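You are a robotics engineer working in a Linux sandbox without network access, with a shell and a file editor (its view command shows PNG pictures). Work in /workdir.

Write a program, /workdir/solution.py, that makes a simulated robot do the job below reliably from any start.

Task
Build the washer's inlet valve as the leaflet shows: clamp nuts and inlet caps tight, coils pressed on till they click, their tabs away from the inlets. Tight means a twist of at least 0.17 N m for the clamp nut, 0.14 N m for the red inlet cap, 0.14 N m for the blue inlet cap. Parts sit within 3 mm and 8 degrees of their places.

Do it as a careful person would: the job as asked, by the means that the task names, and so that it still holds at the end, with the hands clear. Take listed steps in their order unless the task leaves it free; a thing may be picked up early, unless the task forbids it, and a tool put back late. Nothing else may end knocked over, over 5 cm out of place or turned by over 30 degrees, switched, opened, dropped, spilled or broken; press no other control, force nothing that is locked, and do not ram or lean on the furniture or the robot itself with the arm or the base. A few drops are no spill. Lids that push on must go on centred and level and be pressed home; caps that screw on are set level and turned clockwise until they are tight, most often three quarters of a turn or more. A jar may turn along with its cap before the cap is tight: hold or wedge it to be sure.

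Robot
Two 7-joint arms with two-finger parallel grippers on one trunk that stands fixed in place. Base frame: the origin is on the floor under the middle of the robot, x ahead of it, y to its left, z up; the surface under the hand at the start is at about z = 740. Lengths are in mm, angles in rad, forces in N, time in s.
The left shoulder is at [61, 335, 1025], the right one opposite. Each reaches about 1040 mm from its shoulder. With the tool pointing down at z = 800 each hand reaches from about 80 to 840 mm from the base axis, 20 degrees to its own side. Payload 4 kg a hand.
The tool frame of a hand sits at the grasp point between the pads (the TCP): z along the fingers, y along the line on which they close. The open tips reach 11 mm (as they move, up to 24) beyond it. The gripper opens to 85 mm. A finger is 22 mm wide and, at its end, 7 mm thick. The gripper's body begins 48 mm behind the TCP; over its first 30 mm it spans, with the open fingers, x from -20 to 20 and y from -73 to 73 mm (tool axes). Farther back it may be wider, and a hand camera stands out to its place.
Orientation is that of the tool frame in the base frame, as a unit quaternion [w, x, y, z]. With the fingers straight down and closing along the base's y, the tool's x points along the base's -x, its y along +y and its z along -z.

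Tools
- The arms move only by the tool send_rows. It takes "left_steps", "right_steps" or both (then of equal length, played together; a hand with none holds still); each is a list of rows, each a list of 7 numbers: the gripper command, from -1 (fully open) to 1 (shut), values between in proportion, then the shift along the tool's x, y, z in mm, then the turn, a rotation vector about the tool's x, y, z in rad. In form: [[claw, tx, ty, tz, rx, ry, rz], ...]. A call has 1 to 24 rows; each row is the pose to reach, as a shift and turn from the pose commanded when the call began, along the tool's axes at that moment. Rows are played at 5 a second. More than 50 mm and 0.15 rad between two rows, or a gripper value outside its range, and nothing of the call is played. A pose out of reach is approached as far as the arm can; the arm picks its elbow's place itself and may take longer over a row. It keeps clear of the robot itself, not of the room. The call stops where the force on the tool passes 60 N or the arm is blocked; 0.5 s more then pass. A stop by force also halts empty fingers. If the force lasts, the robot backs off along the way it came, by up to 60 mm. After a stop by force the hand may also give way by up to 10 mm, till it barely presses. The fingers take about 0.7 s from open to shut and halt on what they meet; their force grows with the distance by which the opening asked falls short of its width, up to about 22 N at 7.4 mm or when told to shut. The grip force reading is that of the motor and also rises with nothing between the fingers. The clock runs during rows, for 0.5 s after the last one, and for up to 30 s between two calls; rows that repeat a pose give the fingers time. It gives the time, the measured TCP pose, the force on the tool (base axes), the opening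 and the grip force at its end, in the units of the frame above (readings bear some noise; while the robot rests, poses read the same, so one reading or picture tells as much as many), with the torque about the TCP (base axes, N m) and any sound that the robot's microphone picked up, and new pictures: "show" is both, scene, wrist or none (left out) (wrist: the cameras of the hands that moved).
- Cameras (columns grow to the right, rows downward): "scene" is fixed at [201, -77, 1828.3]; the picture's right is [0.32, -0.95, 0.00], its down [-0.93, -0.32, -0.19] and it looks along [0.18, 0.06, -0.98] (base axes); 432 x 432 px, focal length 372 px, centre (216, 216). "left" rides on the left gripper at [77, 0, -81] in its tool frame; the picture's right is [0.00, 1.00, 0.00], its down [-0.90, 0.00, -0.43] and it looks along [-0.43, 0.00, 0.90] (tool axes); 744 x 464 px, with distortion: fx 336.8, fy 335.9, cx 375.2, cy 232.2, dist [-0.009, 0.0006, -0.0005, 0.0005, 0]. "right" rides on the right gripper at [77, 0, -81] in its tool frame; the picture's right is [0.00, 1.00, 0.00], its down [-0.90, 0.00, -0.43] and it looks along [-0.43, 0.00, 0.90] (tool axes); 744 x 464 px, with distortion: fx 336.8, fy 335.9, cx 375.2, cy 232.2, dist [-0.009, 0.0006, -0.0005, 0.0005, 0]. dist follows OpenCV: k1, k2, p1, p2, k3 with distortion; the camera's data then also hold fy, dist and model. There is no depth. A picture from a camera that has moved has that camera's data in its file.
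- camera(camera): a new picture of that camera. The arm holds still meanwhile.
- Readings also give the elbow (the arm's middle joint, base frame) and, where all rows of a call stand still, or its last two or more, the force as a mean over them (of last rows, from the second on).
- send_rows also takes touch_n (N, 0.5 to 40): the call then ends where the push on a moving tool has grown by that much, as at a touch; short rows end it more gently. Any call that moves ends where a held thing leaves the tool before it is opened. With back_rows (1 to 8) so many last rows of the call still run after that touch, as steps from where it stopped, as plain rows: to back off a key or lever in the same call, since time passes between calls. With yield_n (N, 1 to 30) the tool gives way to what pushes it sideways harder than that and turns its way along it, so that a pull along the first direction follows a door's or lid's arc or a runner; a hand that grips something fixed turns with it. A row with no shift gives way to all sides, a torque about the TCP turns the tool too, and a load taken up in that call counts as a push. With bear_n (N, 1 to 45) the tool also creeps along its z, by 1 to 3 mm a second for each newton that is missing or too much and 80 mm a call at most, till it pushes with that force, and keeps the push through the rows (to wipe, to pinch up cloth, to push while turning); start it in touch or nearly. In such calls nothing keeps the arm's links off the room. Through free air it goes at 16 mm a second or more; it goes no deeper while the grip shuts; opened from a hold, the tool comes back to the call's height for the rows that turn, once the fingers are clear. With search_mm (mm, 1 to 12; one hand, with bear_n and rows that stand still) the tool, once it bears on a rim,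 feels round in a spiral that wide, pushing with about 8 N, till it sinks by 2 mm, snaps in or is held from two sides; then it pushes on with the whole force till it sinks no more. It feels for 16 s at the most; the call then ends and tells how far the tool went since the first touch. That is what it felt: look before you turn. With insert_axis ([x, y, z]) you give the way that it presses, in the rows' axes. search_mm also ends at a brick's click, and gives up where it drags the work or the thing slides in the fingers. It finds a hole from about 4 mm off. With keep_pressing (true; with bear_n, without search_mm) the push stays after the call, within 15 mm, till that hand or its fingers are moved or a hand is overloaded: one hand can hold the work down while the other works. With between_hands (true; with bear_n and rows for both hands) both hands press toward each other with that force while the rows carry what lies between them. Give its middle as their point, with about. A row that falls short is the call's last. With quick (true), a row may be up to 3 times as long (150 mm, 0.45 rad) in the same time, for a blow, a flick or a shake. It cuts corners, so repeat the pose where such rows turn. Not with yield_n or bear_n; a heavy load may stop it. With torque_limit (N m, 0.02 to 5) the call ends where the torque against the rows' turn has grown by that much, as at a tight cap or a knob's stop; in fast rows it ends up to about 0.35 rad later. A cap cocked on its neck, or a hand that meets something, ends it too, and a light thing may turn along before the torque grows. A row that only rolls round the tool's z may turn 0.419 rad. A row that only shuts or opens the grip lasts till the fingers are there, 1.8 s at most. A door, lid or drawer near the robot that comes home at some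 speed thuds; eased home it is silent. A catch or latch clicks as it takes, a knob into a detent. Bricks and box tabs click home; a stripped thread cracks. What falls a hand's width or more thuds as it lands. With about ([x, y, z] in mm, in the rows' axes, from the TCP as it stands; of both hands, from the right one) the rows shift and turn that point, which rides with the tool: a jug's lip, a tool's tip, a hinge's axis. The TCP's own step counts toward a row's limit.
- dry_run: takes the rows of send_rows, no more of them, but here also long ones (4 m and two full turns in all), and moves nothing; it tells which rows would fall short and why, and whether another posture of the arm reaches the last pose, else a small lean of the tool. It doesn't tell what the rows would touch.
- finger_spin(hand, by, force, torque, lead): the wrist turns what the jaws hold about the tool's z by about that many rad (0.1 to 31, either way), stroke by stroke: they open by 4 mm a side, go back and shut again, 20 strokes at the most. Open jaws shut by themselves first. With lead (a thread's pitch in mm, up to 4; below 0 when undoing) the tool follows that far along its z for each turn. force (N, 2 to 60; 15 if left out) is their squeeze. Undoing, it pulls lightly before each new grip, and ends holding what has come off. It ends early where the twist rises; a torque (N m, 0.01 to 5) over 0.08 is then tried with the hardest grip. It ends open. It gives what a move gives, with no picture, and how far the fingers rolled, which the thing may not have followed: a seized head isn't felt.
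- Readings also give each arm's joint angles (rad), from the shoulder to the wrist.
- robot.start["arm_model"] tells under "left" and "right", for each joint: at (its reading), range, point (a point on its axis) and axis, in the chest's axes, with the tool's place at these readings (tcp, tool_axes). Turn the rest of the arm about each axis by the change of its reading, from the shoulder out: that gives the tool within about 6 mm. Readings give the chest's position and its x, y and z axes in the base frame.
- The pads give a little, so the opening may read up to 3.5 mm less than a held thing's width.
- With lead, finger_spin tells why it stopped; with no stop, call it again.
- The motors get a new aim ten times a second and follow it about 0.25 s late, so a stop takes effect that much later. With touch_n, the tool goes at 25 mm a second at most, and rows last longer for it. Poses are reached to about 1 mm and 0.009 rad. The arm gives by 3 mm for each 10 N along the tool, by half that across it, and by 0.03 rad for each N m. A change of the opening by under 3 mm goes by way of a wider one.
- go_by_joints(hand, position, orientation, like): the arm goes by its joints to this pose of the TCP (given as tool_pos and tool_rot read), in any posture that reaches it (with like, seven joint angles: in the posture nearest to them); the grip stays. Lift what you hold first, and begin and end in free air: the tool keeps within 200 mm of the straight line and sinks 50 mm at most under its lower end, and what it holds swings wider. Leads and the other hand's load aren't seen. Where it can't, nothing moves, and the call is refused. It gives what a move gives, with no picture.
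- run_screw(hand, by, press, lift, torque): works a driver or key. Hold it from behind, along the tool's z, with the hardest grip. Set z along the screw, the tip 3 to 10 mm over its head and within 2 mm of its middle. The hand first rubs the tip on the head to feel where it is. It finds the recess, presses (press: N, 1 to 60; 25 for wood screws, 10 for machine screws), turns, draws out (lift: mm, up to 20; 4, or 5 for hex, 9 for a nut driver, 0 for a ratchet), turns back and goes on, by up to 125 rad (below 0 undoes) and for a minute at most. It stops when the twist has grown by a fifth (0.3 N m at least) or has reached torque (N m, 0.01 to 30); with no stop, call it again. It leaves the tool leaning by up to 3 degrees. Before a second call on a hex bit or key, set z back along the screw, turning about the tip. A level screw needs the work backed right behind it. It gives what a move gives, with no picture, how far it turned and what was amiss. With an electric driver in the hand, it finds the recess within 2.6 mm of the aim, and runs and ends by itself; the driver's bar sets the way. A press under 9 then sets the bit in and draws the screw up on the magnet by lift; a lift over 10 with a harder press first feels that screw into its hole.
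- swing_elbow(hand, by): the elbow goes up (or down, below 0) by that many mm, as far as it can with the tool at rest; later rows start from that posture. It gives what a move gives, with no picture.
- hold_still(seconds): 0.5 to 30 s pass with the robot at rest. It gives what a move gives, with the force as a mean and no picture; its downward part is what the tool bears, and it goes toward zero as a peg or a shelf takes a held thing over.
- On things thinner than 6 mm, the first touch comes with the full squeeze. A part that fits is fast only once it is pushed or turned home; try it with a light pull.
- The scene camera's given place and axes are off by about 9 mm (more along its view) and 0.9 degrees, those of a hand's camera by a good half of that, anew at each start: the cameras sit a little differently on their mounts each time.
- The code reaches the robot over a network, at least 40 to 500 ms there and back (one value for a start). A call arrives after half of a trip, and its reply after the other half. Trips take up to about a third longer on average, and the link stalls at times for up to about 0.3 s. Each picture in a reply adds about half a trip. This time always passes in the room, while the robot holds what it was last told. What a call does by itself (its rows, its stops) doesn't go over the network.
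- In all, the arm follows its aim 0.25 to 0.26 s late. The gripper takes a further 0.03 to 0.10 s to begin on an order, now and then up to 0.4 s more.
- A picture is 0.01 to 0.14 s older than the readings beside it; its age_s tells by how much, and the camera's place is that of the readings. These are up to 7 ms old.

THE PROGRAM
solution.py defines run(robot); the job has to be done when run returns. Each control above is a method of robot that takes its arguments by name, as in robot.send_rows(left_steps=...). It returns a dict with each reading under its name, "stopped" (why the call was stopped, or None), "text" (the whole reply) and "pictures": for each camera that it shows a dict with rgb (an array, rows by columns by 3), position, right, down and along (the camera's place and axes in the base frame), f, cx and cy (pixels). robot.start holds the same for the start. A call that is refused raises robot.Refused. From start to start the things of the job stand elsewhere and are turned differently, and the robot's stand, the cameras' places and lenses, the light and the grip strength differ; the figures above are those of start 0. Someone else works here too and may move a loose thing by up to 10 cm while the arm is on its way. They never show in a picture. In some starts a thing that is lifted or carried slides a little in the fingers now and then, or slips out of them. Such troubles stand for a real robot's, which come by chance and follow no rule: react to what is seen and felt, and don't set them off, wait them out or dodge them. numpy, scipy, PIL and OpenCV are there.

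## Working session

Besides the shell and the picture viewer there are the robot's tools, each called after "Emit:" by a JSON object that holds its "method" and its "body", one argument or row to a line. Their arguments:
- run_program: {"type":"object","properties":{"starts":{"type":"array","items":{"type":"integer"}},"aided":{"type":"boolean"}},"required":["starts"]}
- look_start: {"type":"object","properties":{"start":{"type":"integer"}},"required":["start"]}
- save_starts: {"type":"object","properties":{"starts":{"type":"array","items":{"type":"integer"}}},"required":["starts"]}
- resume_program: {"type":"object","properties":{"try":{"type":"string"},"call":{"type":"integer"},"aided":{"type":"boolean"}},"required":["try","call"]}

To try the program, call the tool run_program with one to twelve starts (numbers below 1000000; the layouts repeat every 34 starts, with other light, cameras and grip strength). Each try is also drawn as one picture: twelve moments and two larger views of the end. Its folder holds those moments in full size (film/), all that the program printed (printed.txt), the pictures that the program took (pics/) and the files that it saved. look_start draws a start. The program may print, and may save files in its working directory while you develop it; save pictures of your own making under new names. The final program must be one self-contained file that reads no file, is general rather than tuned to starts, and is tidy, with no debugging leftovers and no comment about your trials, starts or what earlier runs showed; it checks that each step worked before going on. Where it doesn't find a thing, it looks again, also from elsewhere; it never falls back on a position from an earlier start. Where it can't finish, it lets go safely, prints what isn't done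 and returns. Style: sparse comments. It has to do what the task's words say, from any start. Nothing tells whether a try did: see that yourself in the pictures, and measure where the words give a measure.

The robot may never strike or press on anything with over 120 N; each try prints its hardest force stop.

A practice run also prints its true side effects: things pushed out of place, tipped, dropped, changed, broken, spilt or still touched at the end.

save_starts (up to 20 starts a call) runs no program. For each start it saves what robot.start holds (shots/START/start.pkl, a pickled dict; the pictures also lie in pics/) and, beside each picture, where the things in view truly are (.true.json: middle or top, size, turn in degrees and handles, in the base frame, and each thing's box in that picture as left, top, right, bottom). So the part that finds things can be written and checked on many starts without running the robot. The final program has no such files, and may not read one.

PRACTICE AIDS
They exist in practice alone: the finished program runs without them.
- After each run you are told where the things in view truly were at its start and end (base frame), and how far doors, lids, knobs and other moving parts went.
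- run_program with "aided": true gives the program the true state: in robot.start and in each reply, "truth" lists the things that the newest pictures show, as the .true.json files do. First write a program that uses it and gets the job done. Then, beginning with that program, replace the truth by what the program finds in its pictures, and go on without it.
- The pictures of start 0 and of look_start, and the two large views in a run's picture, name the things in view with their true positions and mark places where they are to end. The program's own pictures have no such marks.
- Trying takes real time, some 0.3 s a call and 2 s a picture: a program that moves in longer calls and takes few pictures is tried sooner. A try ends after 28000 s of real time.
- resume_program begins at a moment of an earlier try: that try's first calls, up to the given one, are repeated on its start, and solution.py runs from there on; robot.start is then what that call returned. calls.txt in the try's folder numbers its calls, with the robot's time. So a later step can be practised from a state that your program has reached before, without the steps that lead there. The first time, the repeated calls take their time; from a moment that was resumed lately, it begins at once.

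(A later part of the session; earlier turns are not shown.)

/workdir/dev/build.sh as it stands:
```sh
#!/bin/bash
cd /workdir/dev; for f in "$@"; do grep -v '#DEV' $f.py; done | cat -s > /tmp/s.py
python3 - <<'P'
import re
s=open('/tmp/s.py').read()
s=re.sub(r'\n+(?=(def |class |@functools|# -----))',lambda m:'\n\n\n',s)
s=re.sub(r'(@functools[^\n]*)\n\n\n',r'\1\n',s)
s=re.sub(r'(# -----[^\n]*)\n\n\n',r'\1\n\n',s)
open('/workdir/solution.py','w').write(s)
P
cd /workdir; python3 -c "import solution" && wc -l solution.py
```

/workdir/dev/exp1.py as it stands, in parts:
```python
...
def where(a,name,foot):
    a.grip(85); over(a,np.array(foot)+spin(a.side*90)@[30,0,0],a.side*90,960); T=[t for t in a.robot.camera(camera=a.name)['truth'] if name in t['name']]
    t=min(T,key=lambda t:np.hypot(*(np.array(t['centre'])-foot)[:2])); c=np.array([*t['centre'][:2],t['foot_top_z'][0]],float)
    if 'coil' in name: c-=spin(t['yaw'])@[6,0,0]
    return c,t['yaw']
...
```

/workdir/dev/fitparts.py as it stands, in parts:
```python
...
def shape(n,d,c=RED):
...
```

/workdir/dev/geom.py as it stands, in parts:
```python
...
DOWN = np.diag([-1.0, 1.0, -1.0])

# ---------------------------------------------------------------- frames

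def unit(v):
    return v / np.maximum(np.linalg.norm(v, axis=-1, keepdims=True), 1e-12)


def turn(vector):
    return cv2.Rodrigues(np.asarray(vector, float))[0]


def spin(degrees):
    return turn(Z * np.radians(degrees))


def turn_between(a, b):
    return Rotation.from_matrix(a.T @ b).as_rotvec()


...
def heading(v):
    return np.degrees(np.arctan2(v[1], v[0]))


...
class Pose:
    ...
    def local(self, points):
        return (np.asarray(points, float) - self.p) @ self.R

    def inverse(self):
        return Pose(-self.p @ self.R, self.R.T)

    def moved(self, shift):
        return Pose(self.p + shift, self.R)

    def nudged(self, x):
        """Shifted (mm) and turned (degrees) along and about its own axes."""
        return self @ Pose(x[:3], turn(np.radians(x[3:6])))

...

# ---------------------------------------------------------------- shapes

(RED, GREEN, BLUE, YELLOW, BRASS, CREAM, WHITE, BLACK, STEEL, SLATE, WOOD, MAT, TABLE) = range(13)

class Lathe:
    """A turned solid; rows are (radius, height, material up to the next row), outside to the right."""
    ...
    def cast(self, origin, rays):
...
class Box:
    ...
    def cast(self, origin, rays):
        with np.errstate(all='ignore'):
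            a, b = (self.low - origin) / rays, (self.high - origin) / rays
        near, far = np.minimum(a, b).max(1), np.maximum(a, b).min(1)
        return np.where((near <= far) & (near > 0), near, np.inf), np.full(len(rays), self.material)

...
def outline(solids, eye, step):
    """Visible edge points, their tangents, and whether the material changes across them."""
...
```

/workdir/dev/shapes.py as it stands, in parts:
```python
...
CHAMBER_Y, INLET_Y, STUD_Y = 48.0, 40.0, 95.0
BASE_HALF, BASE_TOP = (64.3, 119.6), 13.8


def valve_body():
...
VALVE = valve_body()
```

View /workdir/tmp/a.png

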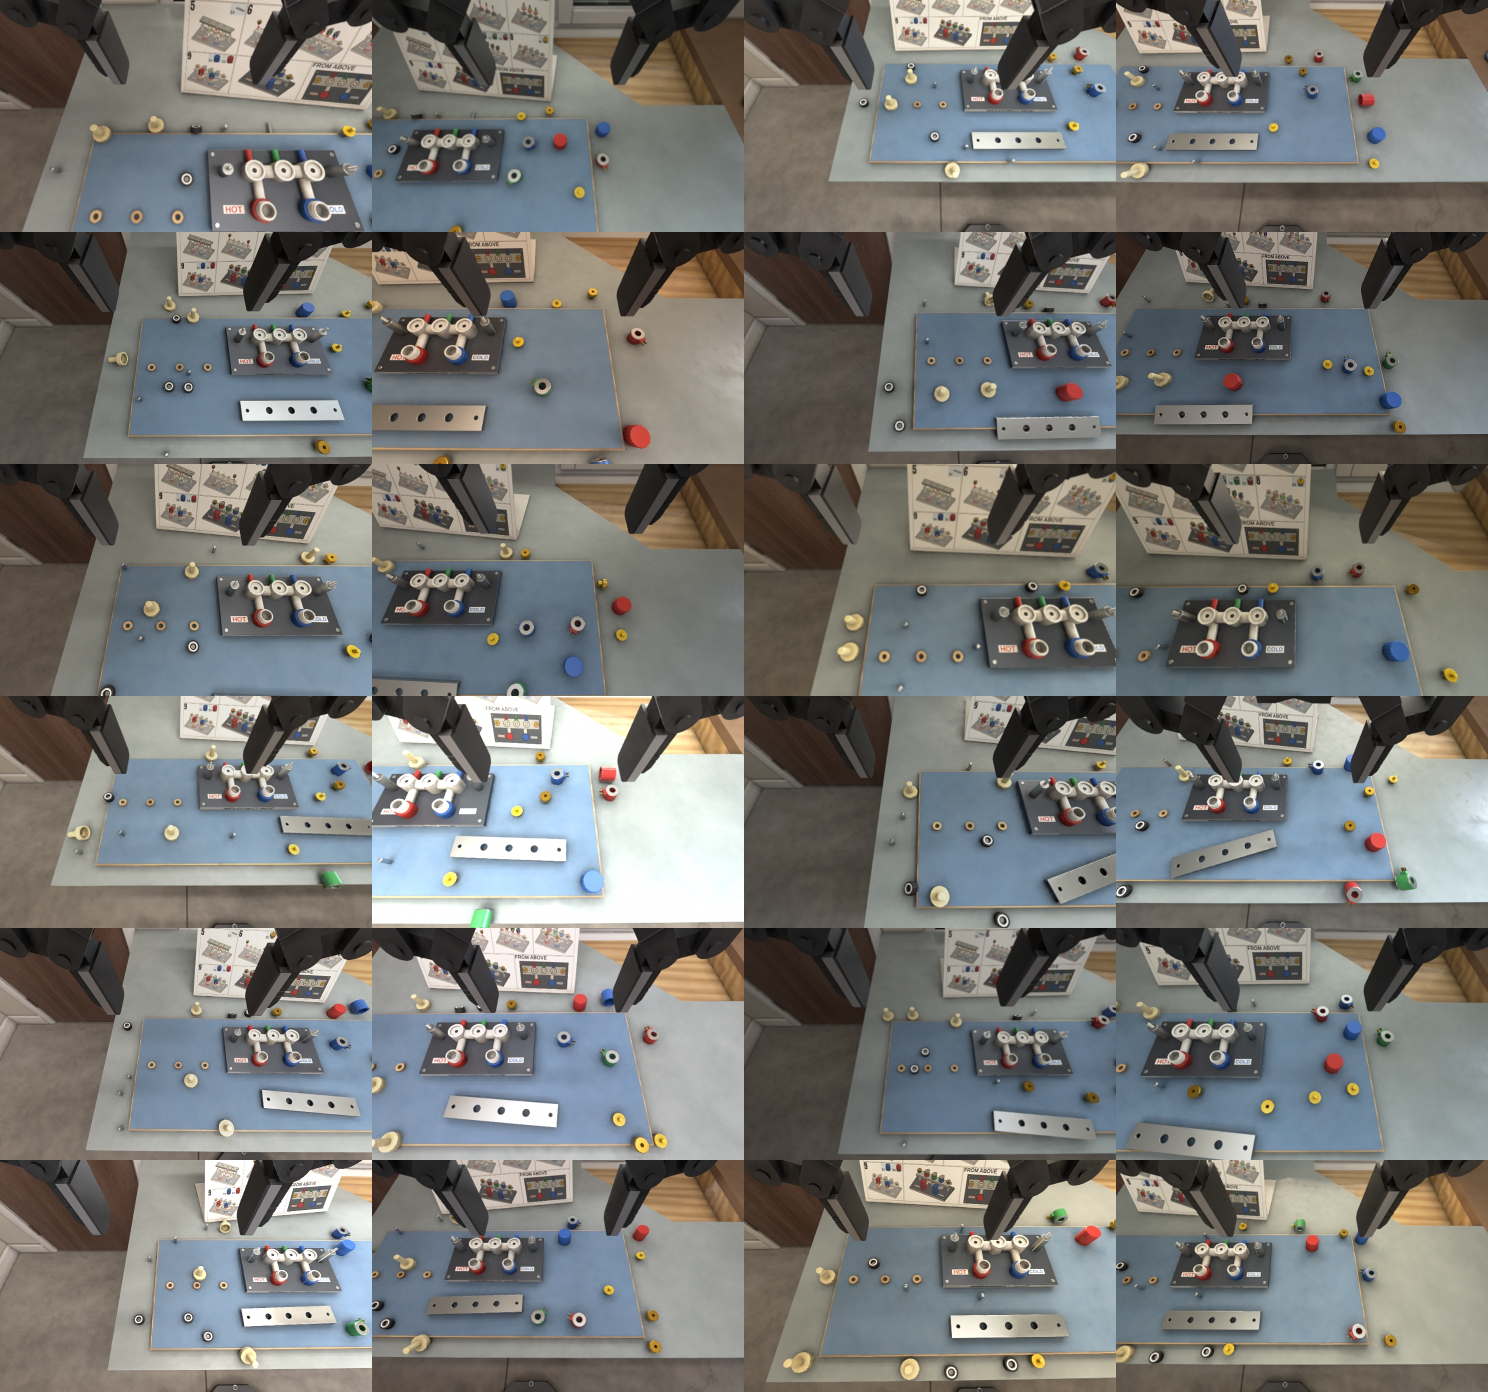

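```bash
cd /workdir/dev; python3 - <<'E'
s=open('shapes.py').read()
s+='''
BOARD = [Box((-196, 104), (-350, 350), (TABLE_Z, -0.1), WOOD), Box((-194, 102), (-348, 348), (-1, 0), MAT)]
RINGS = [Lathe([(10, 0, WOOD), (10, 6.5, WOOD), (4.6, 6.5, WOOD), (4.6, 0, WOOD)], (-47, y, 0)) for y in (172, 241, 310)]
LEAFLET = [Box((0, 150), (-210, 210), (0, 297), WHITE)]


def leaflet_pose(x, y, yaw):
    return Pose((x, y, TABLE_Z), spin(yaw) @ turn(Y * np.radians(30)))


def ground(points):
    on_board = ((points[..., :2] >= BOARD[0].low[:2]) & (points[..., :2] <= BOARD[0].high[:2])).all(-1)
    return np.where(on_board, 0.0, TABLE_Z)
'''
s=s.replace("BASE_HALF, BASE_TOP = (64.3, 119.6), 13.8\n","BASE_HALF, BASE_TOP = (64.3, 119.6), 13.8\nTABLE_Z, TABLE_FRONT, TABLE_LEFT = -12.0, -237.0, 437.0\n")
open('shapes.py','w').write(s)
s=open('geom.py').read()
s=s.replace('''

# ---------------------------------------------------------------- shapes''','''

def lattice(*axes):
    return np.stack(np.meshgrid(*axes, indexing='ij'), -1).reshape(-1, len(axes)).astype(float)


def climb(score, x, spread, rounds=6, count=96):
    """Cross-entropy search for the best score near x."""
    random = np.random.default_rng(0)
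    x, spread = np.array(x, float), np.array(spread, float)
    for _ in range(rounds):
        tries = x + random.standard_normal((count, len(x))) * spread
        tries[0] = x
        best = tries[np.argsort(-score(tries))[:count // 8]]
        x, spread = best.mean(0), 0.7 * best.std(0) + 0.3 * spread
    return x, score(x[None])[0]


def least_squares(residuals, x, weights, scale, firmness):
    """Robust Gauss-Newton steps; firmness holds each unknown near zero."""
    for _ in range(2):
        r = residuals(x)
        J = np.array([(residuals(x + e * 1e-3) - r) / 1e-3 for e in np.eye(len(x))])
        JW = J * weights / (1 + (r / scale) ** 2)
        x = x - np.linalg.solve(JW @ J.T + np.diag(firmness), JW @ r + firmness * x)
    return x


# ---------------------------------------------------------------- shapes''')
s=s.replace('''

# ---------------------------------------------------------------- frames''','''

class Setback(Exception):
    """A step went wrong in a way that another try may mend."""


# ---------------------------------------------------------------- frames''')
open('geom.py','w').write(s)
E
cat > view.py <<'E'
from shapes import *  #DEV


# ---------------------------------------------------------------- pictures

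CAMERA = Pose((77, 0, -81), np.array([[0, 1, 0], [-0.90259, 0, -0.43051], [-0.43051, 0, 0.90259]]).T)


def tip_reach(gap):
    return np.sqrt(57.15 ** 2 - (gap / 2 - 5.2) ** 2) - 32.5


@functools.lru_cache(2)
def straightening(fx, fy, cx, cy, dist, size):
    K = np.array([[fx, 0, cx], [0, fy, cy], [0, 0, 1]])
    return cv2.initUndistortRectifyMap(K, np.array(dist), None, K, size, cv2.CV_16SC2)


def sample(image, uv):
    flat = np.ascontiguousarray(uv, np.float32).reshape(-1, uv.shape[-2], 2)
    out = cv2.remap(image, flat, None, cv2.INTER_LINEAR, borderMode=cv2.BORDER_CONSTANT)
    return out.reshape(uv.shape[:-1] + image.shape[2:])


def finger_hulls(gap):
    y, z = gap / 2, tip_reach(gap)
    pad = lattice((-11, 11), (y, y + 7.5), (z - 38, z))
    backing = lattice((-11, 11), (y + 2, y + 14), (z - 44, z - 6))
    links = np.vstack([lattice((-20, 20), (y, y + 32), (z - 50, z - 37)), lattice((-20, 20), (0, 73), (-70, -50))])
    return [hull * [1, side, 1] for hull in (pad, backing, links) for side in (1, -1)]


class View:
    """A hand camera's picture with the distortion taken out."""

    def __init__(self, picture, gap):
        self.f = np.array([picture['f'], picture.get('fy', picture['f'])])
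        self.c = np.array([picture['cx'], picture['cy']])
        self.size = picture['rgb'].shape[1::-1]
        maps = straightening(*self.f, *self.c, tuple(picture.get('dist', np.zeros(5))), self.size)
        self.rgb = cv2.remap(picture['rgb'], *maps, cv2.INTER_CUBIC, borderMode=cv2.BORDER_REPLICATE)
        U, _, V = np.linalg.svd(np.array([picture['right'], picture['down'], picture['along']]).T)
        self.given, self.gap = Pose(picture['position'], U @ V), gap

    def place(self, tool, mount, margin=3):
        """Sets where the picture was taken from, and masks the fingers."""
        self.tool, self.pose = tool, tool @ mount
        self.free = np.zeros(self.size[::-1], np.uint8)
        self.free[3:-3, 3:-3] = 1
        for hull in finger_hulls(self.gap):
            corners = cv2.convexHull(np.int32(self.project(hull, mount).clip(-9000, 9000)))
            cv2.fillConvexPoly(self.free, corners, 0)
            cv2.polylines(self.free, [corners], True, 0, 2 * margin)
        return self

    def project(self, points, pose=None):
        q = (pose or self.pose).local(points)
        return q[..., :2] / np.maximum(q[..., 2:], 1) * self.f + self.c

    def rays(self, uv):
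        q = (uv - self.c) / self.f
        return unit(np.concatenate([q, np.ones_like(q[..., :1])], -1)) @ self.pose.R.T

    def sees(self, points):
        return sample(self.free, self.project(np.atleast_2d(points))) > 0

    def match(self, points, tangents, reach):
        """For each edge point: the nearest clear edge in the picture, its normal and its weight."""
        uv = self.project(points)
        along = unit(self.project(points + 0.1 * tangents) - uv)
        normal = along[:, ::-1] * [1, -1]
        steps = np.arange(-reach - 2, reach + 2.1, 0.5)
        line = uv[:, None] + steps[:, None] * normal[:, None]
        profile = sum(sample(self.rgb, line + d * along[:, None]).astype(np.float32) for d in (-1.2, -0.4, 0.4, 1.2)) / 4
        profile = (profile[:, :-2] + 2 * profile[:, 1:-1] + profile[:, 2:]) / 4
        slope = np.linalg.norm(profile[:, 2:] - profile[:, :-2], axis=2) / (profile.mean((1, 2))[:, None] + 25)
        steps, before, here, after = steps[3:-3], slope[:, :-2], slope[:, 1:-1], slope[:, 2:]
        merit = np.sqrt(here) * np.exp(-0.5 * (steps / (0.6 * reach)) ** 2) * (here >= before) * (here > after)
        best = np.arange(len(uv)), merit.argmax(1)
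        before, here, after = before[best], here[best], after[best]
        offset = steps[best[1]] + 0.25 * np.clip((before - after) / np.minimum(before - 2 * here + after, -1e-9), -1, 1)
        weight = (merit[best] > 0) * np.clip((here - 0.02) / 0.08, 0, 1) * self.sees(points)
        return uv + offset[:, None] * normal, normal, weight


class Edges:
    """The edges of some solids, paired with those that a picture shows near them."""

    def __init__(self, view, solids, pose, reach, step):
        points, tangents, marked = outline(solids, pose.local(view.pose.p), step)
        seen = view.sees(pose(points))
        seen[0] = True
        self.view, self.points, self.worth = view, points[seen], 0.4 + 0.6 * marked[seen]
        self.found, self.normal, weight = view.match(pose(self.points), tangents[seen] @ pose.R.T, reach)
        self.weight = weight * self.worth

    def misses(self, pose, camera=None):
        return ((self.view.project(pose(self.points), camera) - self.found) * self.normal).sum(1)


# ---------------------------------------------------------------- the valve and the leaflet

PAINT = np.full((13, 3), 100.0)
PAINT[[SLATE, WHITE, RED, BLUE, GREEN, MAT, TABLE, BLACK]] = [
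    (70, 72, 80), (170, 165, 155), (140, 30, 30), (30, 60, 120), (50, 120, 60), (85, 105, 130), (115, 118, 110), (40, 40, 40)]


def valve_pattern(eye, step):
    rays = unit(lattice(np.arange(-80, 81, step), np.arange(-135, 136, step), [BASE_TOP]) - eye)
    depth, material = cast(VALVE, eye, rays)
    depth = np.where(material < 0, -eye[2] / rays[:, 2], depth)
    return eye + depth[:, None] * rays, np.where(material < 0, MAT, material)


def placed(points, tries, z):
    """The points shifted and turned by each row (x, y, yaw) of tries."""
    points, tries = np.float32(points), np.float32(tries)
    c, s = np.cos(np.radians(tries[:, 2:3])), np.sin(np.radians(tries[:, 2:3]))
    x, y = points[:, 0], points[:, 1]
    return np.stack([tries[:, :1] + c * x - s * y, tries[:, 1:2] + s * x + c * y, z + points[:, 2] + 0 * c], -1)


def likeness(view, blur):
    """A function that correlates the picture's colours at some places with those of given materials."""
    image = np.dstack([cv2.GaussianBlur(np.log(view.rgb + np.float32(15)), (0, 0), blur), view.free])

    def score(places, materials):
        seen = sample(image, view.project(places))
        weight = seen[..., 3:]
        a, b = (c - (c * weight).sum(1, keepdims=True) / (weight.sum(1, keepdims=True) + 1e-3)
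                for c in (seen[..., :3], np.float32(np.log(PAINT[materials] + 15))))
        a, b = (c - 0.6 * c.mean(2, keepdims=True) for c in (a, b))
        aa, bb, ab = ((c * weight).sum((1, 2)) for c in (a * a, b * b, a * b))
        return ab / np.sqrt(aa * bb + 1e-3) * np.sqrt(weight.mean((1, 2)))
    return score


def find_pattern(views, points, materials, z, tries, spread):
    """The (x, y, yaw) at which a pattern best fits the views, and how well."""
    def scores(blur):
        scorers = [likeness(view, blur) for view in views]
        return lambda rows: sum(score(placed(points, rows, z), materials) for score in scorers) / len(views)
    score = scores(5)
    coarse = np.concatenate([score(tries[i:i + 400]) for i in range(0, len(tries), 400)])
    del score
    return climb(scores(3), tries[coarse.argmax()], spread)


def find_valve(views, z):
    tries = lattice(np.arange(320, 780, 14), np.arange(-260, 300, 14), np.arange(-40, 41, 10))
    (x, y, yaw), score = find_pattern(views, *valve_pattern(5000 * Z, 11), z, tries, (8, 8, 5))
    return Pose((x, y, z), spin(yaw)), score


def calibrate(views, mount, rough):
    """Corrects the valve's frame and the camera's mount together. Also gives the share of edges that fit."""
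    x = np.zeros(10)
    if rough:
        patterns = [(view, likeness(view, 2.5), *valve_pattern(view.pose.p, 7)) for view in views]
        x[[0, 1, 3, 4, 5, 6]] = climb(lambda rows: sum(
            score(placed(points, rows, 0) - (rows[:, 3:] @ view.pose.R.T)[:, None], materials)
            for view, score, points, materials in patterns), np.zeros(6), (5, 5, 1.5, 4, 4, 6), 10, 64)[0]
    for reach in (6, 4, 3, 2, 2) if rough else (4, 2, 2):
        for view in views:
            view.pose = view.tool @ mount.nudged(x[4:])
        edges = [Edges(view, solids, Pose(x[:3], spin(x[3])), reach, step)
                 for view in views for solids, step in ((VALVE, 4), (BOARD + RINGS, 8))]

        def misses(x):
            valve, camera = Pose(x[:3], spin(x[3])), mount.nudged(x[4:])
            return np.concatenate([e.misses(valve, e.view.tool @ camera) for e in edges])
        x = least_squares(misses, x, np.concatenate([e.weight for e in edges]), reach / 3,
                          np.array([0.01, 0.01, 0.1, 0.01, 0.04, 0.04, 0.04, 4, 4, 4]))
    fit = np.concatenate([e.weight for e in edges]) @ np.exp(-misses(x) ** 2) / sum(e.worth.sum() for e in edges)
    return Pose(x[:3], spin(x[3])), mount.nudged(x[4:]), fit
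E
cat > arm.py <<'E'
from view import *  #DEV


# ---------------------------------------------------------------- arms

UPPER_ARM, FOREARM, WRIST = 420.9, 314.4, 309.4


def facing(yaw, pitch=0.0):
    """Tool axes: fingers down, camera on the robot's side at yaw 0; pitch lowers the camera."""
    return spin(yaw) @ turn(-Y * np.radians(pitch)) @ DOWN


def lean_and_yaw(R):
    lean = unit(np.array([R[1, 2], -R[0, 2], 0])) * np.arccos(np.clip(-R[2, 2], -1, 1))
    return lean, heading(-(turn(-lean) @ R)[:, 0])


class Arm:
    """One arm. Its poses are told in self.frame, which becomes the valve's once that is found."""

    def __init__(self, robot, name):
        self.robot, self.name = robot, name
        self.side = 1 if name == 'left' else -1
        chest = Pose(robot.start['chest position'], np.array(robot.start['chest axes']).T)
        self.shoulder = self.shoulder_in_base = chest(robot.start['arm_model'][name]['point'][1])
        self.frame, self.mount, self.biases = Pose(), CAMERA, []
        self.opening = 85.0
        self.note(robot.start)

    def note(self, reply):
        def read(key):
            return np.array(reply[f'{self.name}_{key}'], float)
        self.reading = Pose(read('tool_pos'), Rotation.from_quat(np.roll(read('tool_rot'), -1)).as_matrix())
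        self.pose = self.frame.inverse() @ self.reading
        self.force, self.gap, self.joints = read('contact_force'), float(read('finger_gap')), read('joint angles')
        return reply

    def reframe(self, change):
        self.frame, self.pose = self.frame @ change, change.inverse() @ self.pose
        self.shoulder = self.frame.local(self.shoulder_in_base)

    def situate(self, view):
        tool = (view.given @ CAMERA.inverse()).moved(-np.mean(self.biases[:8], 0))
        return view.place(self.frame.inverse() @ tool, self.mount, 16 if self.mount is CAMERA else 3)

    def look(self, picture=None):
        """Takes a picture. The camera's place is steadier than the tool's reading, but for a fixed offset."""
        view = View(picture or self.robot.camera(camera=self.name)['pictures'][self.name], self.gap)
        self.biases.append(view.given.p - self.reading(CAMERA.p))
        self.pose = self.situate(view).tool
        return view

    def posture(self, pose):
        """Joint angles that give this pose with the elbow up, or None beyond the arm's length."""
        wrist = pose.p - WRIST * pose.axis - self.shoulder
        span = np.linalg.norm(wrist)
        if not 262 < span < UPPER_ARM + FOREARM - 8:
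            return None
        lift = np.arccos(wrist[2] / span) - np.arccos((UPPER_ARM ** 2 + span ** 2 - FOREARM ** 2) / (2 * UPPER_ARM * span))
        bend = np.arccos((span ** 2 - UPPER_ARM ** 2 - FOREARM ** 2) / (2 * UPPER_ARM * FOREARM))
        R = (spin(heading(wrist)) @ turn(Y * (lift + bend))).T @ pose.R
        k = 1 if R[0, 2] >= 0 else -1
        return np.array([-self.side * np.radians(heading(self.frame.R @ wrist)), lift, 0, bend,
                         self.side * np.arctan2(k * R[1, 2], k * R[0, 2]), k * np.arccos(np.clip(R[2, 2], -1, 1)),
                         self.side * np.arctan2(k * R[2, 1], -k * R[2, 0]) % (2 * np.pi) - np.pi])

    def bearing(self, pose):
        return heading(pose.p - WRIST * pose.axis - self.shoulder)

    def roll(self, pose):
        """Where the pose lies in the wrist's one turn, 0 to 360 degrees."""
        return self.side * (lean_and_yaw(pose.R)[1] - self.bearing(pose)) % 360

    def reaches(self, pose):
        joints = self.posture(pose)
        return joints is not None and abs(joints[5]) < 1.95 and abs(joints[0]) < 1.6 and 12 < self.roll(pose) < 348

    def path(self, start, goal, step=45.0, swing=0.135):
        ends = [np.r_[e.p, lean_and_yaw(e.R)[0], np.radians(self.bearing(e) + self.side * self.roll(e))]
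                for e in (start, goal)]
        if abs(ends[1][6] - ends[0][6]) > 6:
            ends[1][6] -= 2 * np.pi * np.sign(ends[1][6] - ends[0][6])
        change = ends[1] - ends[0]
        count = max(np.linalg.norm(change[:3]) / step, (np.linalg.norm(change[3:6]) + abs(change[6])) / swing, 1)
        return [Pose(x[:3], turn(x[3:6]) @ turn(Z * x[6]) @ DOWN)
                for x in np.linspace(*ends, int(np.ceil(count)) + 1)[1:]]

    def rows(self, start, poses):
        rows, last = [], np.zeros(3)
        for pose in poses:
            vector = turn_between(start.R, pose.R)
            last = min(vector, vector - 2 * np.pi * unit(vector), key=lambda v: np.linalg.norm(v - last))
            rows.append([1 - 2 * float(self.opening) / 85, *start.local(pose.p).tolist(), *last.tolist()])
        return {f'{self.name}_steps': rows}

    def can_play(self, poses):
        few = poses[::-(len(poses) // 20 + 1)][::-1]
        try:
            return 'fall short' not in self.robot.dry_run(**self.rows(self.pose, few))['text']
        except self.robot.Refused:
            return False

    def play(self, poses, **options):
        start, reply = self.pose, None
        for i in range(0, len(poses), 22):
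            reply = self.note(self.robot.send_rows(**self.rows(start, poses[i:i + 22]), **options))
            if reply['stopped']:
                break
            start = poses[i:i + 22][-1]
        return reply

    def go(self, goal, step=45.0, **options):
        return self.play(self.path(self.pose, goal, step), **options)

    def grip(self, opening):
        self.opening = np.clip(opening, 0, 85)
        return self.play([self.pose])

    def straighten(self):
        """Brings the elbow up and unwinds the joints, the tool ending where it is."""
        like = self.posture(self.pose)
        if like is not None and np.abs(like - self.joints)[:6].max() > 0.6:
            rotation = np.roll(Rotation.from_matrix(self.reading.R).as_quat(), 1)
            self.note(self.robot.go_by_joints(hand=self.name, position=self.reading.p.tolist(),
                                              orientation=rotation.tolist(), like=like.tolist()))
E
cat > room.py <<'E'
from arm import *  #DEV


# ---------------------------------------------------------------- keeping clear

CELL, CORNER, CELLS = 2.0, np.array([-340.0, -620.0]), (410, 620)
LOOSE_TOP = 46.0


def crate(xs, ys, zs, step):
    """Points on the faces of a box."""
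    axes = [np.linspace(*ends, int((ends[1] - ends[0]) / step) + 2) for ends in (xs, ys, zs)]
    points = lattice(*axes)
    return points[((points == points[0]) | (points == points[-1])).any(1)]


@functools.lru_cache(64)
def hand_points(narrow, wide):
    """Points on the fingers while they close from one gap to the other, and on the rest of the hand."""
    y, tip = wide / 2, tip_reach(narrow)
    fingers = np.vstack([crate((-11, 11), (narrow / 2, y + 7), (tip - 12, tip), 4),
                         crate((-11, 11), (y + 2, y + 13), (tip - 38, tip - 6), 6)])
    links = np.vstack([crate((-20, 20), (y, y + 31), (tip - 52, tip - 38), 12), crate((-20, 20), (0, 73), (-90, -62), 14)])
    barrel = np.array([(r * np.cos(a), r * np.sin(a), z) for a in np.radians(np.arange(0, 360, 24))
                       for r, z in ((25, -50), (38, -100), (40, -130), (46, -170), (46, -220), (50, -270), (55, -330))])
    rest = [links, links * [1, -1, 1], barrel, crate((-54, -30), (-19, 19), (-122, -82), 14),
            crate((66, 101), (-14, 14), (-115, -78), 14), crate((38, 78), (-46, 46), (-172, -150), 20)]
    return np.vstack([fingers, fingers * [1, -1, 1]]), np.vstack(rest)


def cells(points):
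    index = np.clip(np.rint((points[..., :2] - CORNER) / CELL).astype(int), 0, np.array(CELLS) - 1)
    return index[..., 0], index[..., 1]


def stamp(heights, solids, pose, radius):
    """Raises a height map to the top of some solids."""
    low, high = cells(pose.p - radius), cells(pose.p + radius)
    window = heights[low[0]:high[0] + 1, low[1]:high[1] + 1]
    spots = CORNER + CELL * lattice(np.arange(low[0], high[0] + 1), np.arange(low[1], high[1] + 1))
    eye = pose.p + 3e4 * Z
    rays = unit(np.c_[spots, np.zeros(len(spots))] - eye)
    depth = np.concatenate([cast(solids, pose.local(eye), rays[i:i + 8000] @ pose.R)[0] for i in range(0, len(rays), 8000)])
    np.maximum(window, (eye[2] + depth * rays[:, 2]).reshape(window.shape), out=window)


def fixed_heights(leaflet):
    heights = np.full(CELLS, TABLE_Z, np.float32)
    stamp(heights, BOARD + RINGS, Pose(), 360)
    stamp(heights, VALVE, Pose(), 125)
    if leaflet:
        stamp(heights, LEAFLET, leaflet, 340)
    else:
        heights[:] = np.maximum(heights, (1.73 * (CORNER[0] + CELL * np.arange(CELLS[0]) - 130))[:, None].clip(max=260))
    return heights


class Room:
    """How high things stand around the valve, widened by several margins."""

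    def __init__(self, heights):
        self.maps = {margin: cv2.dilate(heights, cv2.getStructuringElement(cv2.MORPH_ELLIPSE, (margin + 1,) * 2))
                     for margin in (0, 2, 4, 8)}
        self.maps[16] = np.maximum(cv2.dilate(heights, np.ones((17, 17), np.uint8)), LOOSE_TOP)

    def above(self, points, margin):
        return (points[..., 2] - self.maps[margin][cells(points)]).min()

    def spare(self, pose, narrow, wide):
        """The widest margin that the hand keeps at a pose; below 0 if it would touch something."""
        fingers, rest = (pose(points) for points in hand_points(round(narrow), round(wide)))
        if self.above(rest, 4) < 4:
            return -1
        for margin in (8, 4, 2, 0):
            if self.above(fingers, margin) > 0.6:
                return min(margin, 8 if self.above(rest, 8) > 10 else 2)
        return -1

    def headroom(self, pose, gap, load=()):
        """The height of the hand and its load over all that may stand beneath."""
        fingers, rest = hand_points(round(gap), round(gap))
        return self.above(pose(np.vstack([fingers[::5], rest, *load])), 16)

    def route(self, arm, goal, load=()):
        """Poses that lead up, across and down to the goal, or None."""
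        gap = min(max(arm.opening, arm.gap), 85)
        start = arm.pose
        ends = [end.moved(Z * max(0, 14 - self.headroom(end, gap, load))) for end in (start, goal)]
        for draw, lift in ((0, 0), (0, 25), (0, 50), (60, 30), (0, 90), (120, 60), (-80, 60), (-160, 120), (60, 160)):
            stops = [ends[0], ends[1]]
            if lift:
                direct = arm.path(*ends, step=20)
                stops[1:1] = [pose.moved(lift * Z + draw * unit((arm.shoulder - pose.p) * [1, 1, 0]))
                              for pose in (direct[len(direct) // 5], direct[len(direct) * 4 // 5])]
            legs = list(zip(stops, stops[1:]))
            checks = [pose for leg in legs for pose in arm.path(*leg, step=20)]
            if all(self.headroom(pose, gap, load) > 10 for pose in checks) and all(
                    arm.posture(pose) is not None for pose in checks):
                poses = [pose for leg in legs for pose in arm.path(*leg)]
                if ends[0].p[2] > start.p[2]:
                    poses = arm.path(start, ends[0], 20) + [ends[0]] + poses
                if ends[1].p[2] > goal.p[2]:
                    poses += [ends[1]] * 2 + arm.path(ends[1], goal, 15)
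                if arm.can_play(poses):
                    return poses
        return None
E
cat > exp2.py <<'E'
from room import *  #DEV
import pickle,time
np.set_printoptions(precision=2,suppress=True,linewidth=200)
def viewpoints(arm,room,target,distance):
    out=[]
    for yaw in range(0,360,30):
        for pitch in (-25,-5,15,30):
            R=facing(yaw,pitch); pose=Pose(target-R@(CAMERA.axis*distance+CAMERA.p),R)
            if arm.reaches(pose) and room.headroom(pose,85)>14: out.append(pose)
    return out
def visit(arm,room,poses):
    for pose in poses:
        r=room.route(arm,pose)
        if r:
            arm.play(r)
            e=np.linalg.norm(arm.pose.p-pose.p)
            if e>5: print('off',e)
            return arm.look()
        print('no route',pose.p,lean_and_yaw(pose.R))
def run(robot):
    arms=[Arm(robot,h) for h in ('left','right')]; t=time.process_time()
    first=[a.look(robot.start['pictures'][a.name]) for a in arms]
    frame,score=find_valve(first,752); print(frame.p,heading(frame.R[:,0]),score,time.process_time()-t)
    park=lambda a: Pose(a.frame.local([340,a.side*470,1060]),facing(a.side*90))
    for a in arms:
        a.reframe(frame); a.go(park(a)); a.straighten(); print(a.joints)
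    room=Room(fixed_heights(None)); LOG={}
    for a,v0 in zip(arms,first):
        V=[]; c=viewpoints(a,room,np.array([0,0,25.]),215)
        for roll in (50,130,220,300):
            want=(-5,15,-5,15)[len(V)]
            V.append(visit(a,room,sorted(c,key=lambda p:abs(a.roll(p)-roll)+abs(np.degrees(np.arcsin(-p.R[2,0]))-want))[:6]))
        V=[a.situate(v) for v in V]; t=time.process_time()
        ch,a.mount,fit=calibrate(V,a.mount,True); a.reframe(ch); print(a.name,a.frame.p,heading(a.frame.R[:,0]),CAMERA.local(a.mount.p),np.degrees(turn_between(CAMERA.R,a.mount.R)),fit,time.process_time()-t)
        S=[]
        for i,y in enumerate((-30,100,230,360)):
            for x in (40,-130)[::(-1)**i]:
                c=[Pose(np.array([x-d,a.side*y,225+h])-facing(a.side*90,p)@CAMERA.p,facing(a.side*90,p)) for d in (0,40,-40) for h in (0,50) for p in (-15,0)]
                S.append(visit(a,room,[p for p in c if a.reaches(p) and room.headroom(p,85)>14][:4]))
        a.play(room.route(a,park(a)))
        A=[a.situate(v) for v in V+S if v]; t=time.process_time()
        ch,a.mount,fit=calibrate(A,a.mount,False); a.reframe(ch); print(a.name,a.frame.p,heading(a.frame.R[:,0]),CAMERA.local(a.mount.p),np.degrees(turn_between(CAMERA.R,a.mount.R)),fit,time.process_time()-t,len(A))
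        A=[a.situate(v) for v in [v0]+A]
        LOG[a.name]=dict(frame=(a.frame.p,a.frame.R),mount=(a.mount.p,a.mount.R),views=[dict(png=cv2.imencode('.png',v.rgb)[1],f=v.f,c=v.c,gap=v.gap,tool=(v.tool.p,v.tool.R)) for v in A])
    pickle.dump(LOG,open('survey.pkl','wb'))
    import resource; print('MB',resource.getrusage(0).ru_maxrss//1000)
E
./build.sh geom shapes view arm room exp2
```

```text
693 solution.py
```

Emit:
{"method": "run_program", "body": {
  "starts": [11,17]
}}

```text
start 11: the program ran to its end; ended at 88 s after 81 calls; force stops 0; side effects: none; picture: runs/012_start11/film.png
truly, at the start (base frame, mm): rubber diaphragm middle [452.0, 461.0, 746.0], turned -120.0 degrees; steel plunger middle [598.0, 327.0, 764.0], turned -58.0 degrees; plunger guide middle [346.0, 392.0, 774.0], turned 19.0 degrees; rubber diaphragm middle [460.0, 264.0, 758.0], turned 79.0 degrees; steel plunger middle [401.0, 375.0, 764.0], turned 26.0 degrees; plunger guide middle [534.0, 395.0, 774.0], turned 90.0 degrees; rubber diaphragm middle [523.0, 220.0, 758.0], turned 123.0 degrees; steel plunger middle [442.0, -65.0, 764.0], turned -72.0 degrees; plunger guide middle [661.0, 90.0, 762.0], turned 1.0 degrees; retainer plate middle [390.0, 60.0, 758.0], turned -90.0 degrees; filter screen middle [446.0, -160.0, 764.0], turned -159.0 degrees; filter screen middle [533.0, -206.0, 764.0], turned -173.0 degrees; red solenoid coil middle [518.0, -149.0, 765.0], turned 96.0 degrees; green solenoid coil middle [415.0, -332.0, 753.0], turned -122.0 degrees; blue solenoid coil middle [545.0, -256.0, 765.0], turned -108.0 degrees; clamp nut middle [323.0, -306.0, 750.0], turned 97.0 degrees
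truly, at the end (base frame, mm): rubber diaphragm middle [452.0, 461.0, 746.0], turned -120.0 degrees; steel plunger middle [598.0, 327.0, 764.0], turned -58.0 degrees; plunger guide middle [346.0, 392.0, 774.0], turned 19.0 degrees; rubber diaphragm middle [460.0, 264.0, 758.0], turned 79.0 degrees; steel plunger middle [401.0, 375.0, 764.0], turned 26.0 degrees; plunger guide middle [534.0, 395.0, 774.0], turned 90.0 degrees; rubber diaphragm middle [523.0, 220.0, 758.0], turned 123.0 degrees; plunger guide middle [661.0, 90.0, 762.0], turned 1.0 degrees; retainer plate middle [390.0, 60.0, 758.0], turned -90.0 degrees; filter screen middle [446.0, -160.0, 764.0], turned -159.0 degrees; filter screen middle [533.0, -206.0, 764.0], turned -173.0 degrees; red solenoid coil middle [518.0, -149.0, 765.0], turned 96.0 degrees; green solenoid coil middle [415.0, -332.0, 753.0], turned -122.0 degrees; blue solenoid coil middle [545.0, -256.0, 765.0], turned -108.0 degrees; clamp nut middle [323.0, -306.0, 750.0], turned 97.0 degrees; red inlet cap middle [591.0, -171.0, 768.0], turned -68.0 degrees
[535.14  56.69 752.  ] -0.6418467366703823 0.5685898 1.8917517579999998
[-0.31  0.01  0.15  1.81  0.    1.32  2.05]
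[-0.56  0.02 -0.1   1.79  0.    1.33  2.03]
left [535.92  60.03 752.26] 0.347574328445392 [ 7.05 -1.23 -1.84] [-0.29  0.37 -0.43] 0.7131768070569757 0.784242828
left [535.87  60.05 752.37] 0.09111025482212687 [ 7.66 -1.04 -2.21] [-0.27  0.22 -0.17] 0.6613094482216767 0.6127936109999998 12
right [536.16  59.94 751.11] -0.6347125268067914 [-4.9  -0.9   0.19] [-0.5  -0.09  0.05] 0.7043958336135282 1.0335080550000004
right [536.18  60.07 752.17] -0.20729341573561622 [-5.43 -0.12 -0.93] [-0.47  0.07 -0.39] 0.6290421538645551 0.599482536 12
MB 160

start 17: the program ran to its end; ended at 124 s after 81 calls; force stops 0; side effects: none; picture: runs/012_start17/film.png
truly, at the start (base frame, mm): rubber diaphragm middle [508.0, 271.0, 758.0], turned -78.0 degrees; steel plunger middle [565.0, 443.0, 752.0], turned 18.0 degrees; plunger guide middle [629.0, 430.0, 762.0], turned 95.0 degrees; rubber diaphragm middle [371.0, 262.0, 746.0], turned -172.0 degrees; steel plunger middle [507.0, 461.0, 752.0], turned 150.0 degrees; plunger guide middle [649.0, 210.0, 774.0], turned -178.0 degrees; rubber diaphragm middle [422.0, 420.0, 752.0], turned -8.0 degrees; steel plunger middle [702.0, 283.0, 752.0], turned 32.0 degrees; plunger guide middle [409.0, 369.0, 774.0], turned 84.0 degrees; retainer plate middle [447.0, 66.0, 758.0], turned -73.0 degrees; filter screen middle [647.0, -346.0, 752.0], turned 80.0 degrees; filter screen middle [709.0, -57.0, 752.0], turned 36.0 degrees; red solenoid coil middle [366.0, -194.0, 756.0], turned 71.0 degrees; green solenoid coil middle [394.0, -305.0, 759.0], turned -92.0 degrees; blue solenoid coil middle [675.0, -135.0, 765.0], turned -10.0 degrees; clamp nut middle [505.0, -205.0, 762.0], turned -163.0 degrees
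truly, at the end (base frame, mm): rubber diaphragm middle [508.0, 271.0, 758.0], turned -78.0 degrees; steel plunger middle [565.0, 443.0, 752.0], turned 18.0 degrees; plunger guide middle [629.0, 430.0, 762.0], turned 95.0 degrees; rubber diaphragm middle [371.0, 262.0, 746.0], turned -172.0 degrees; steel plunger middle [507.0, 461.0, 752.0], turned 150.0 degrees; plunger guide middle [649.0, 210.0, 774.0], turned -178.0 degrees; rubber diaphragm middle [422.0, 420.0, 752.0], turned -8.0 degrees; steel plunger middle [702.0, 283.0, 752.0], turned 32.0 degrees; plunger guide middle [409.0, 369.0, 774.0], turned 84.0 degrees; retainer plate middle [447.0, 66.0, 758.0], turned -73.0 degrees; filter screen middle [647.0, -346.0, 752.0], turned 80.0 degrees; filter screen middle [709.0, -57.0, 752.0], turned 36.0 degrees; red solenoid coil middle [366.0, -194.0, 756.0], turned 71.0 degrees; green solenoid coil middle [394.0, -305.0, 759.0], turned -92.0 degrees; blue solenoid coil middle [675.0, -135.0, 765.0], turned -10.0 degrees; clamp nut middle [505.0, -205.0, 762.0], turned -163.0 degrees
[584.72  60.32 752.  ] 0.1112168058814182 0.5231781 1.946618083
[ 0.09  0.01  0.57  1.81 -0.01  1.32  2.05]
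[-0.46  0.02  0.    1.79  0.    1.33  2.04]
off 5.543837317827461
left [586.37  60.39 752.28] -0.7980863831448641 [ 6.35 -1.52 -2.76] [-0.19 -0.53  0.73] 0.6957267856065517 0.7846090110000001
off 5.29941292421102
left [586.31  60.44 751.91] -0.27682329221543817 [ 5.16 -1.66 -2.63] [-0.15 -0.22  0.22] 0.5917876444739927 0.7630006699999998 12
right [586.12  60.46 752.61] -0.22283656524737963 [ -1.59  -0.77 -12.71] [-0.55 -0.48  0.09] 0.6858366112402022 0.9111753079999998
off 6.524974183839471
right [586.18  60.49 752.21] -0.06790487761713054 [ -2.03  -1.2  -12.5 ] [-0.6  -0.4  -0.11] 0.6287218306394899 0.8328543320000001 12
MB 160
```

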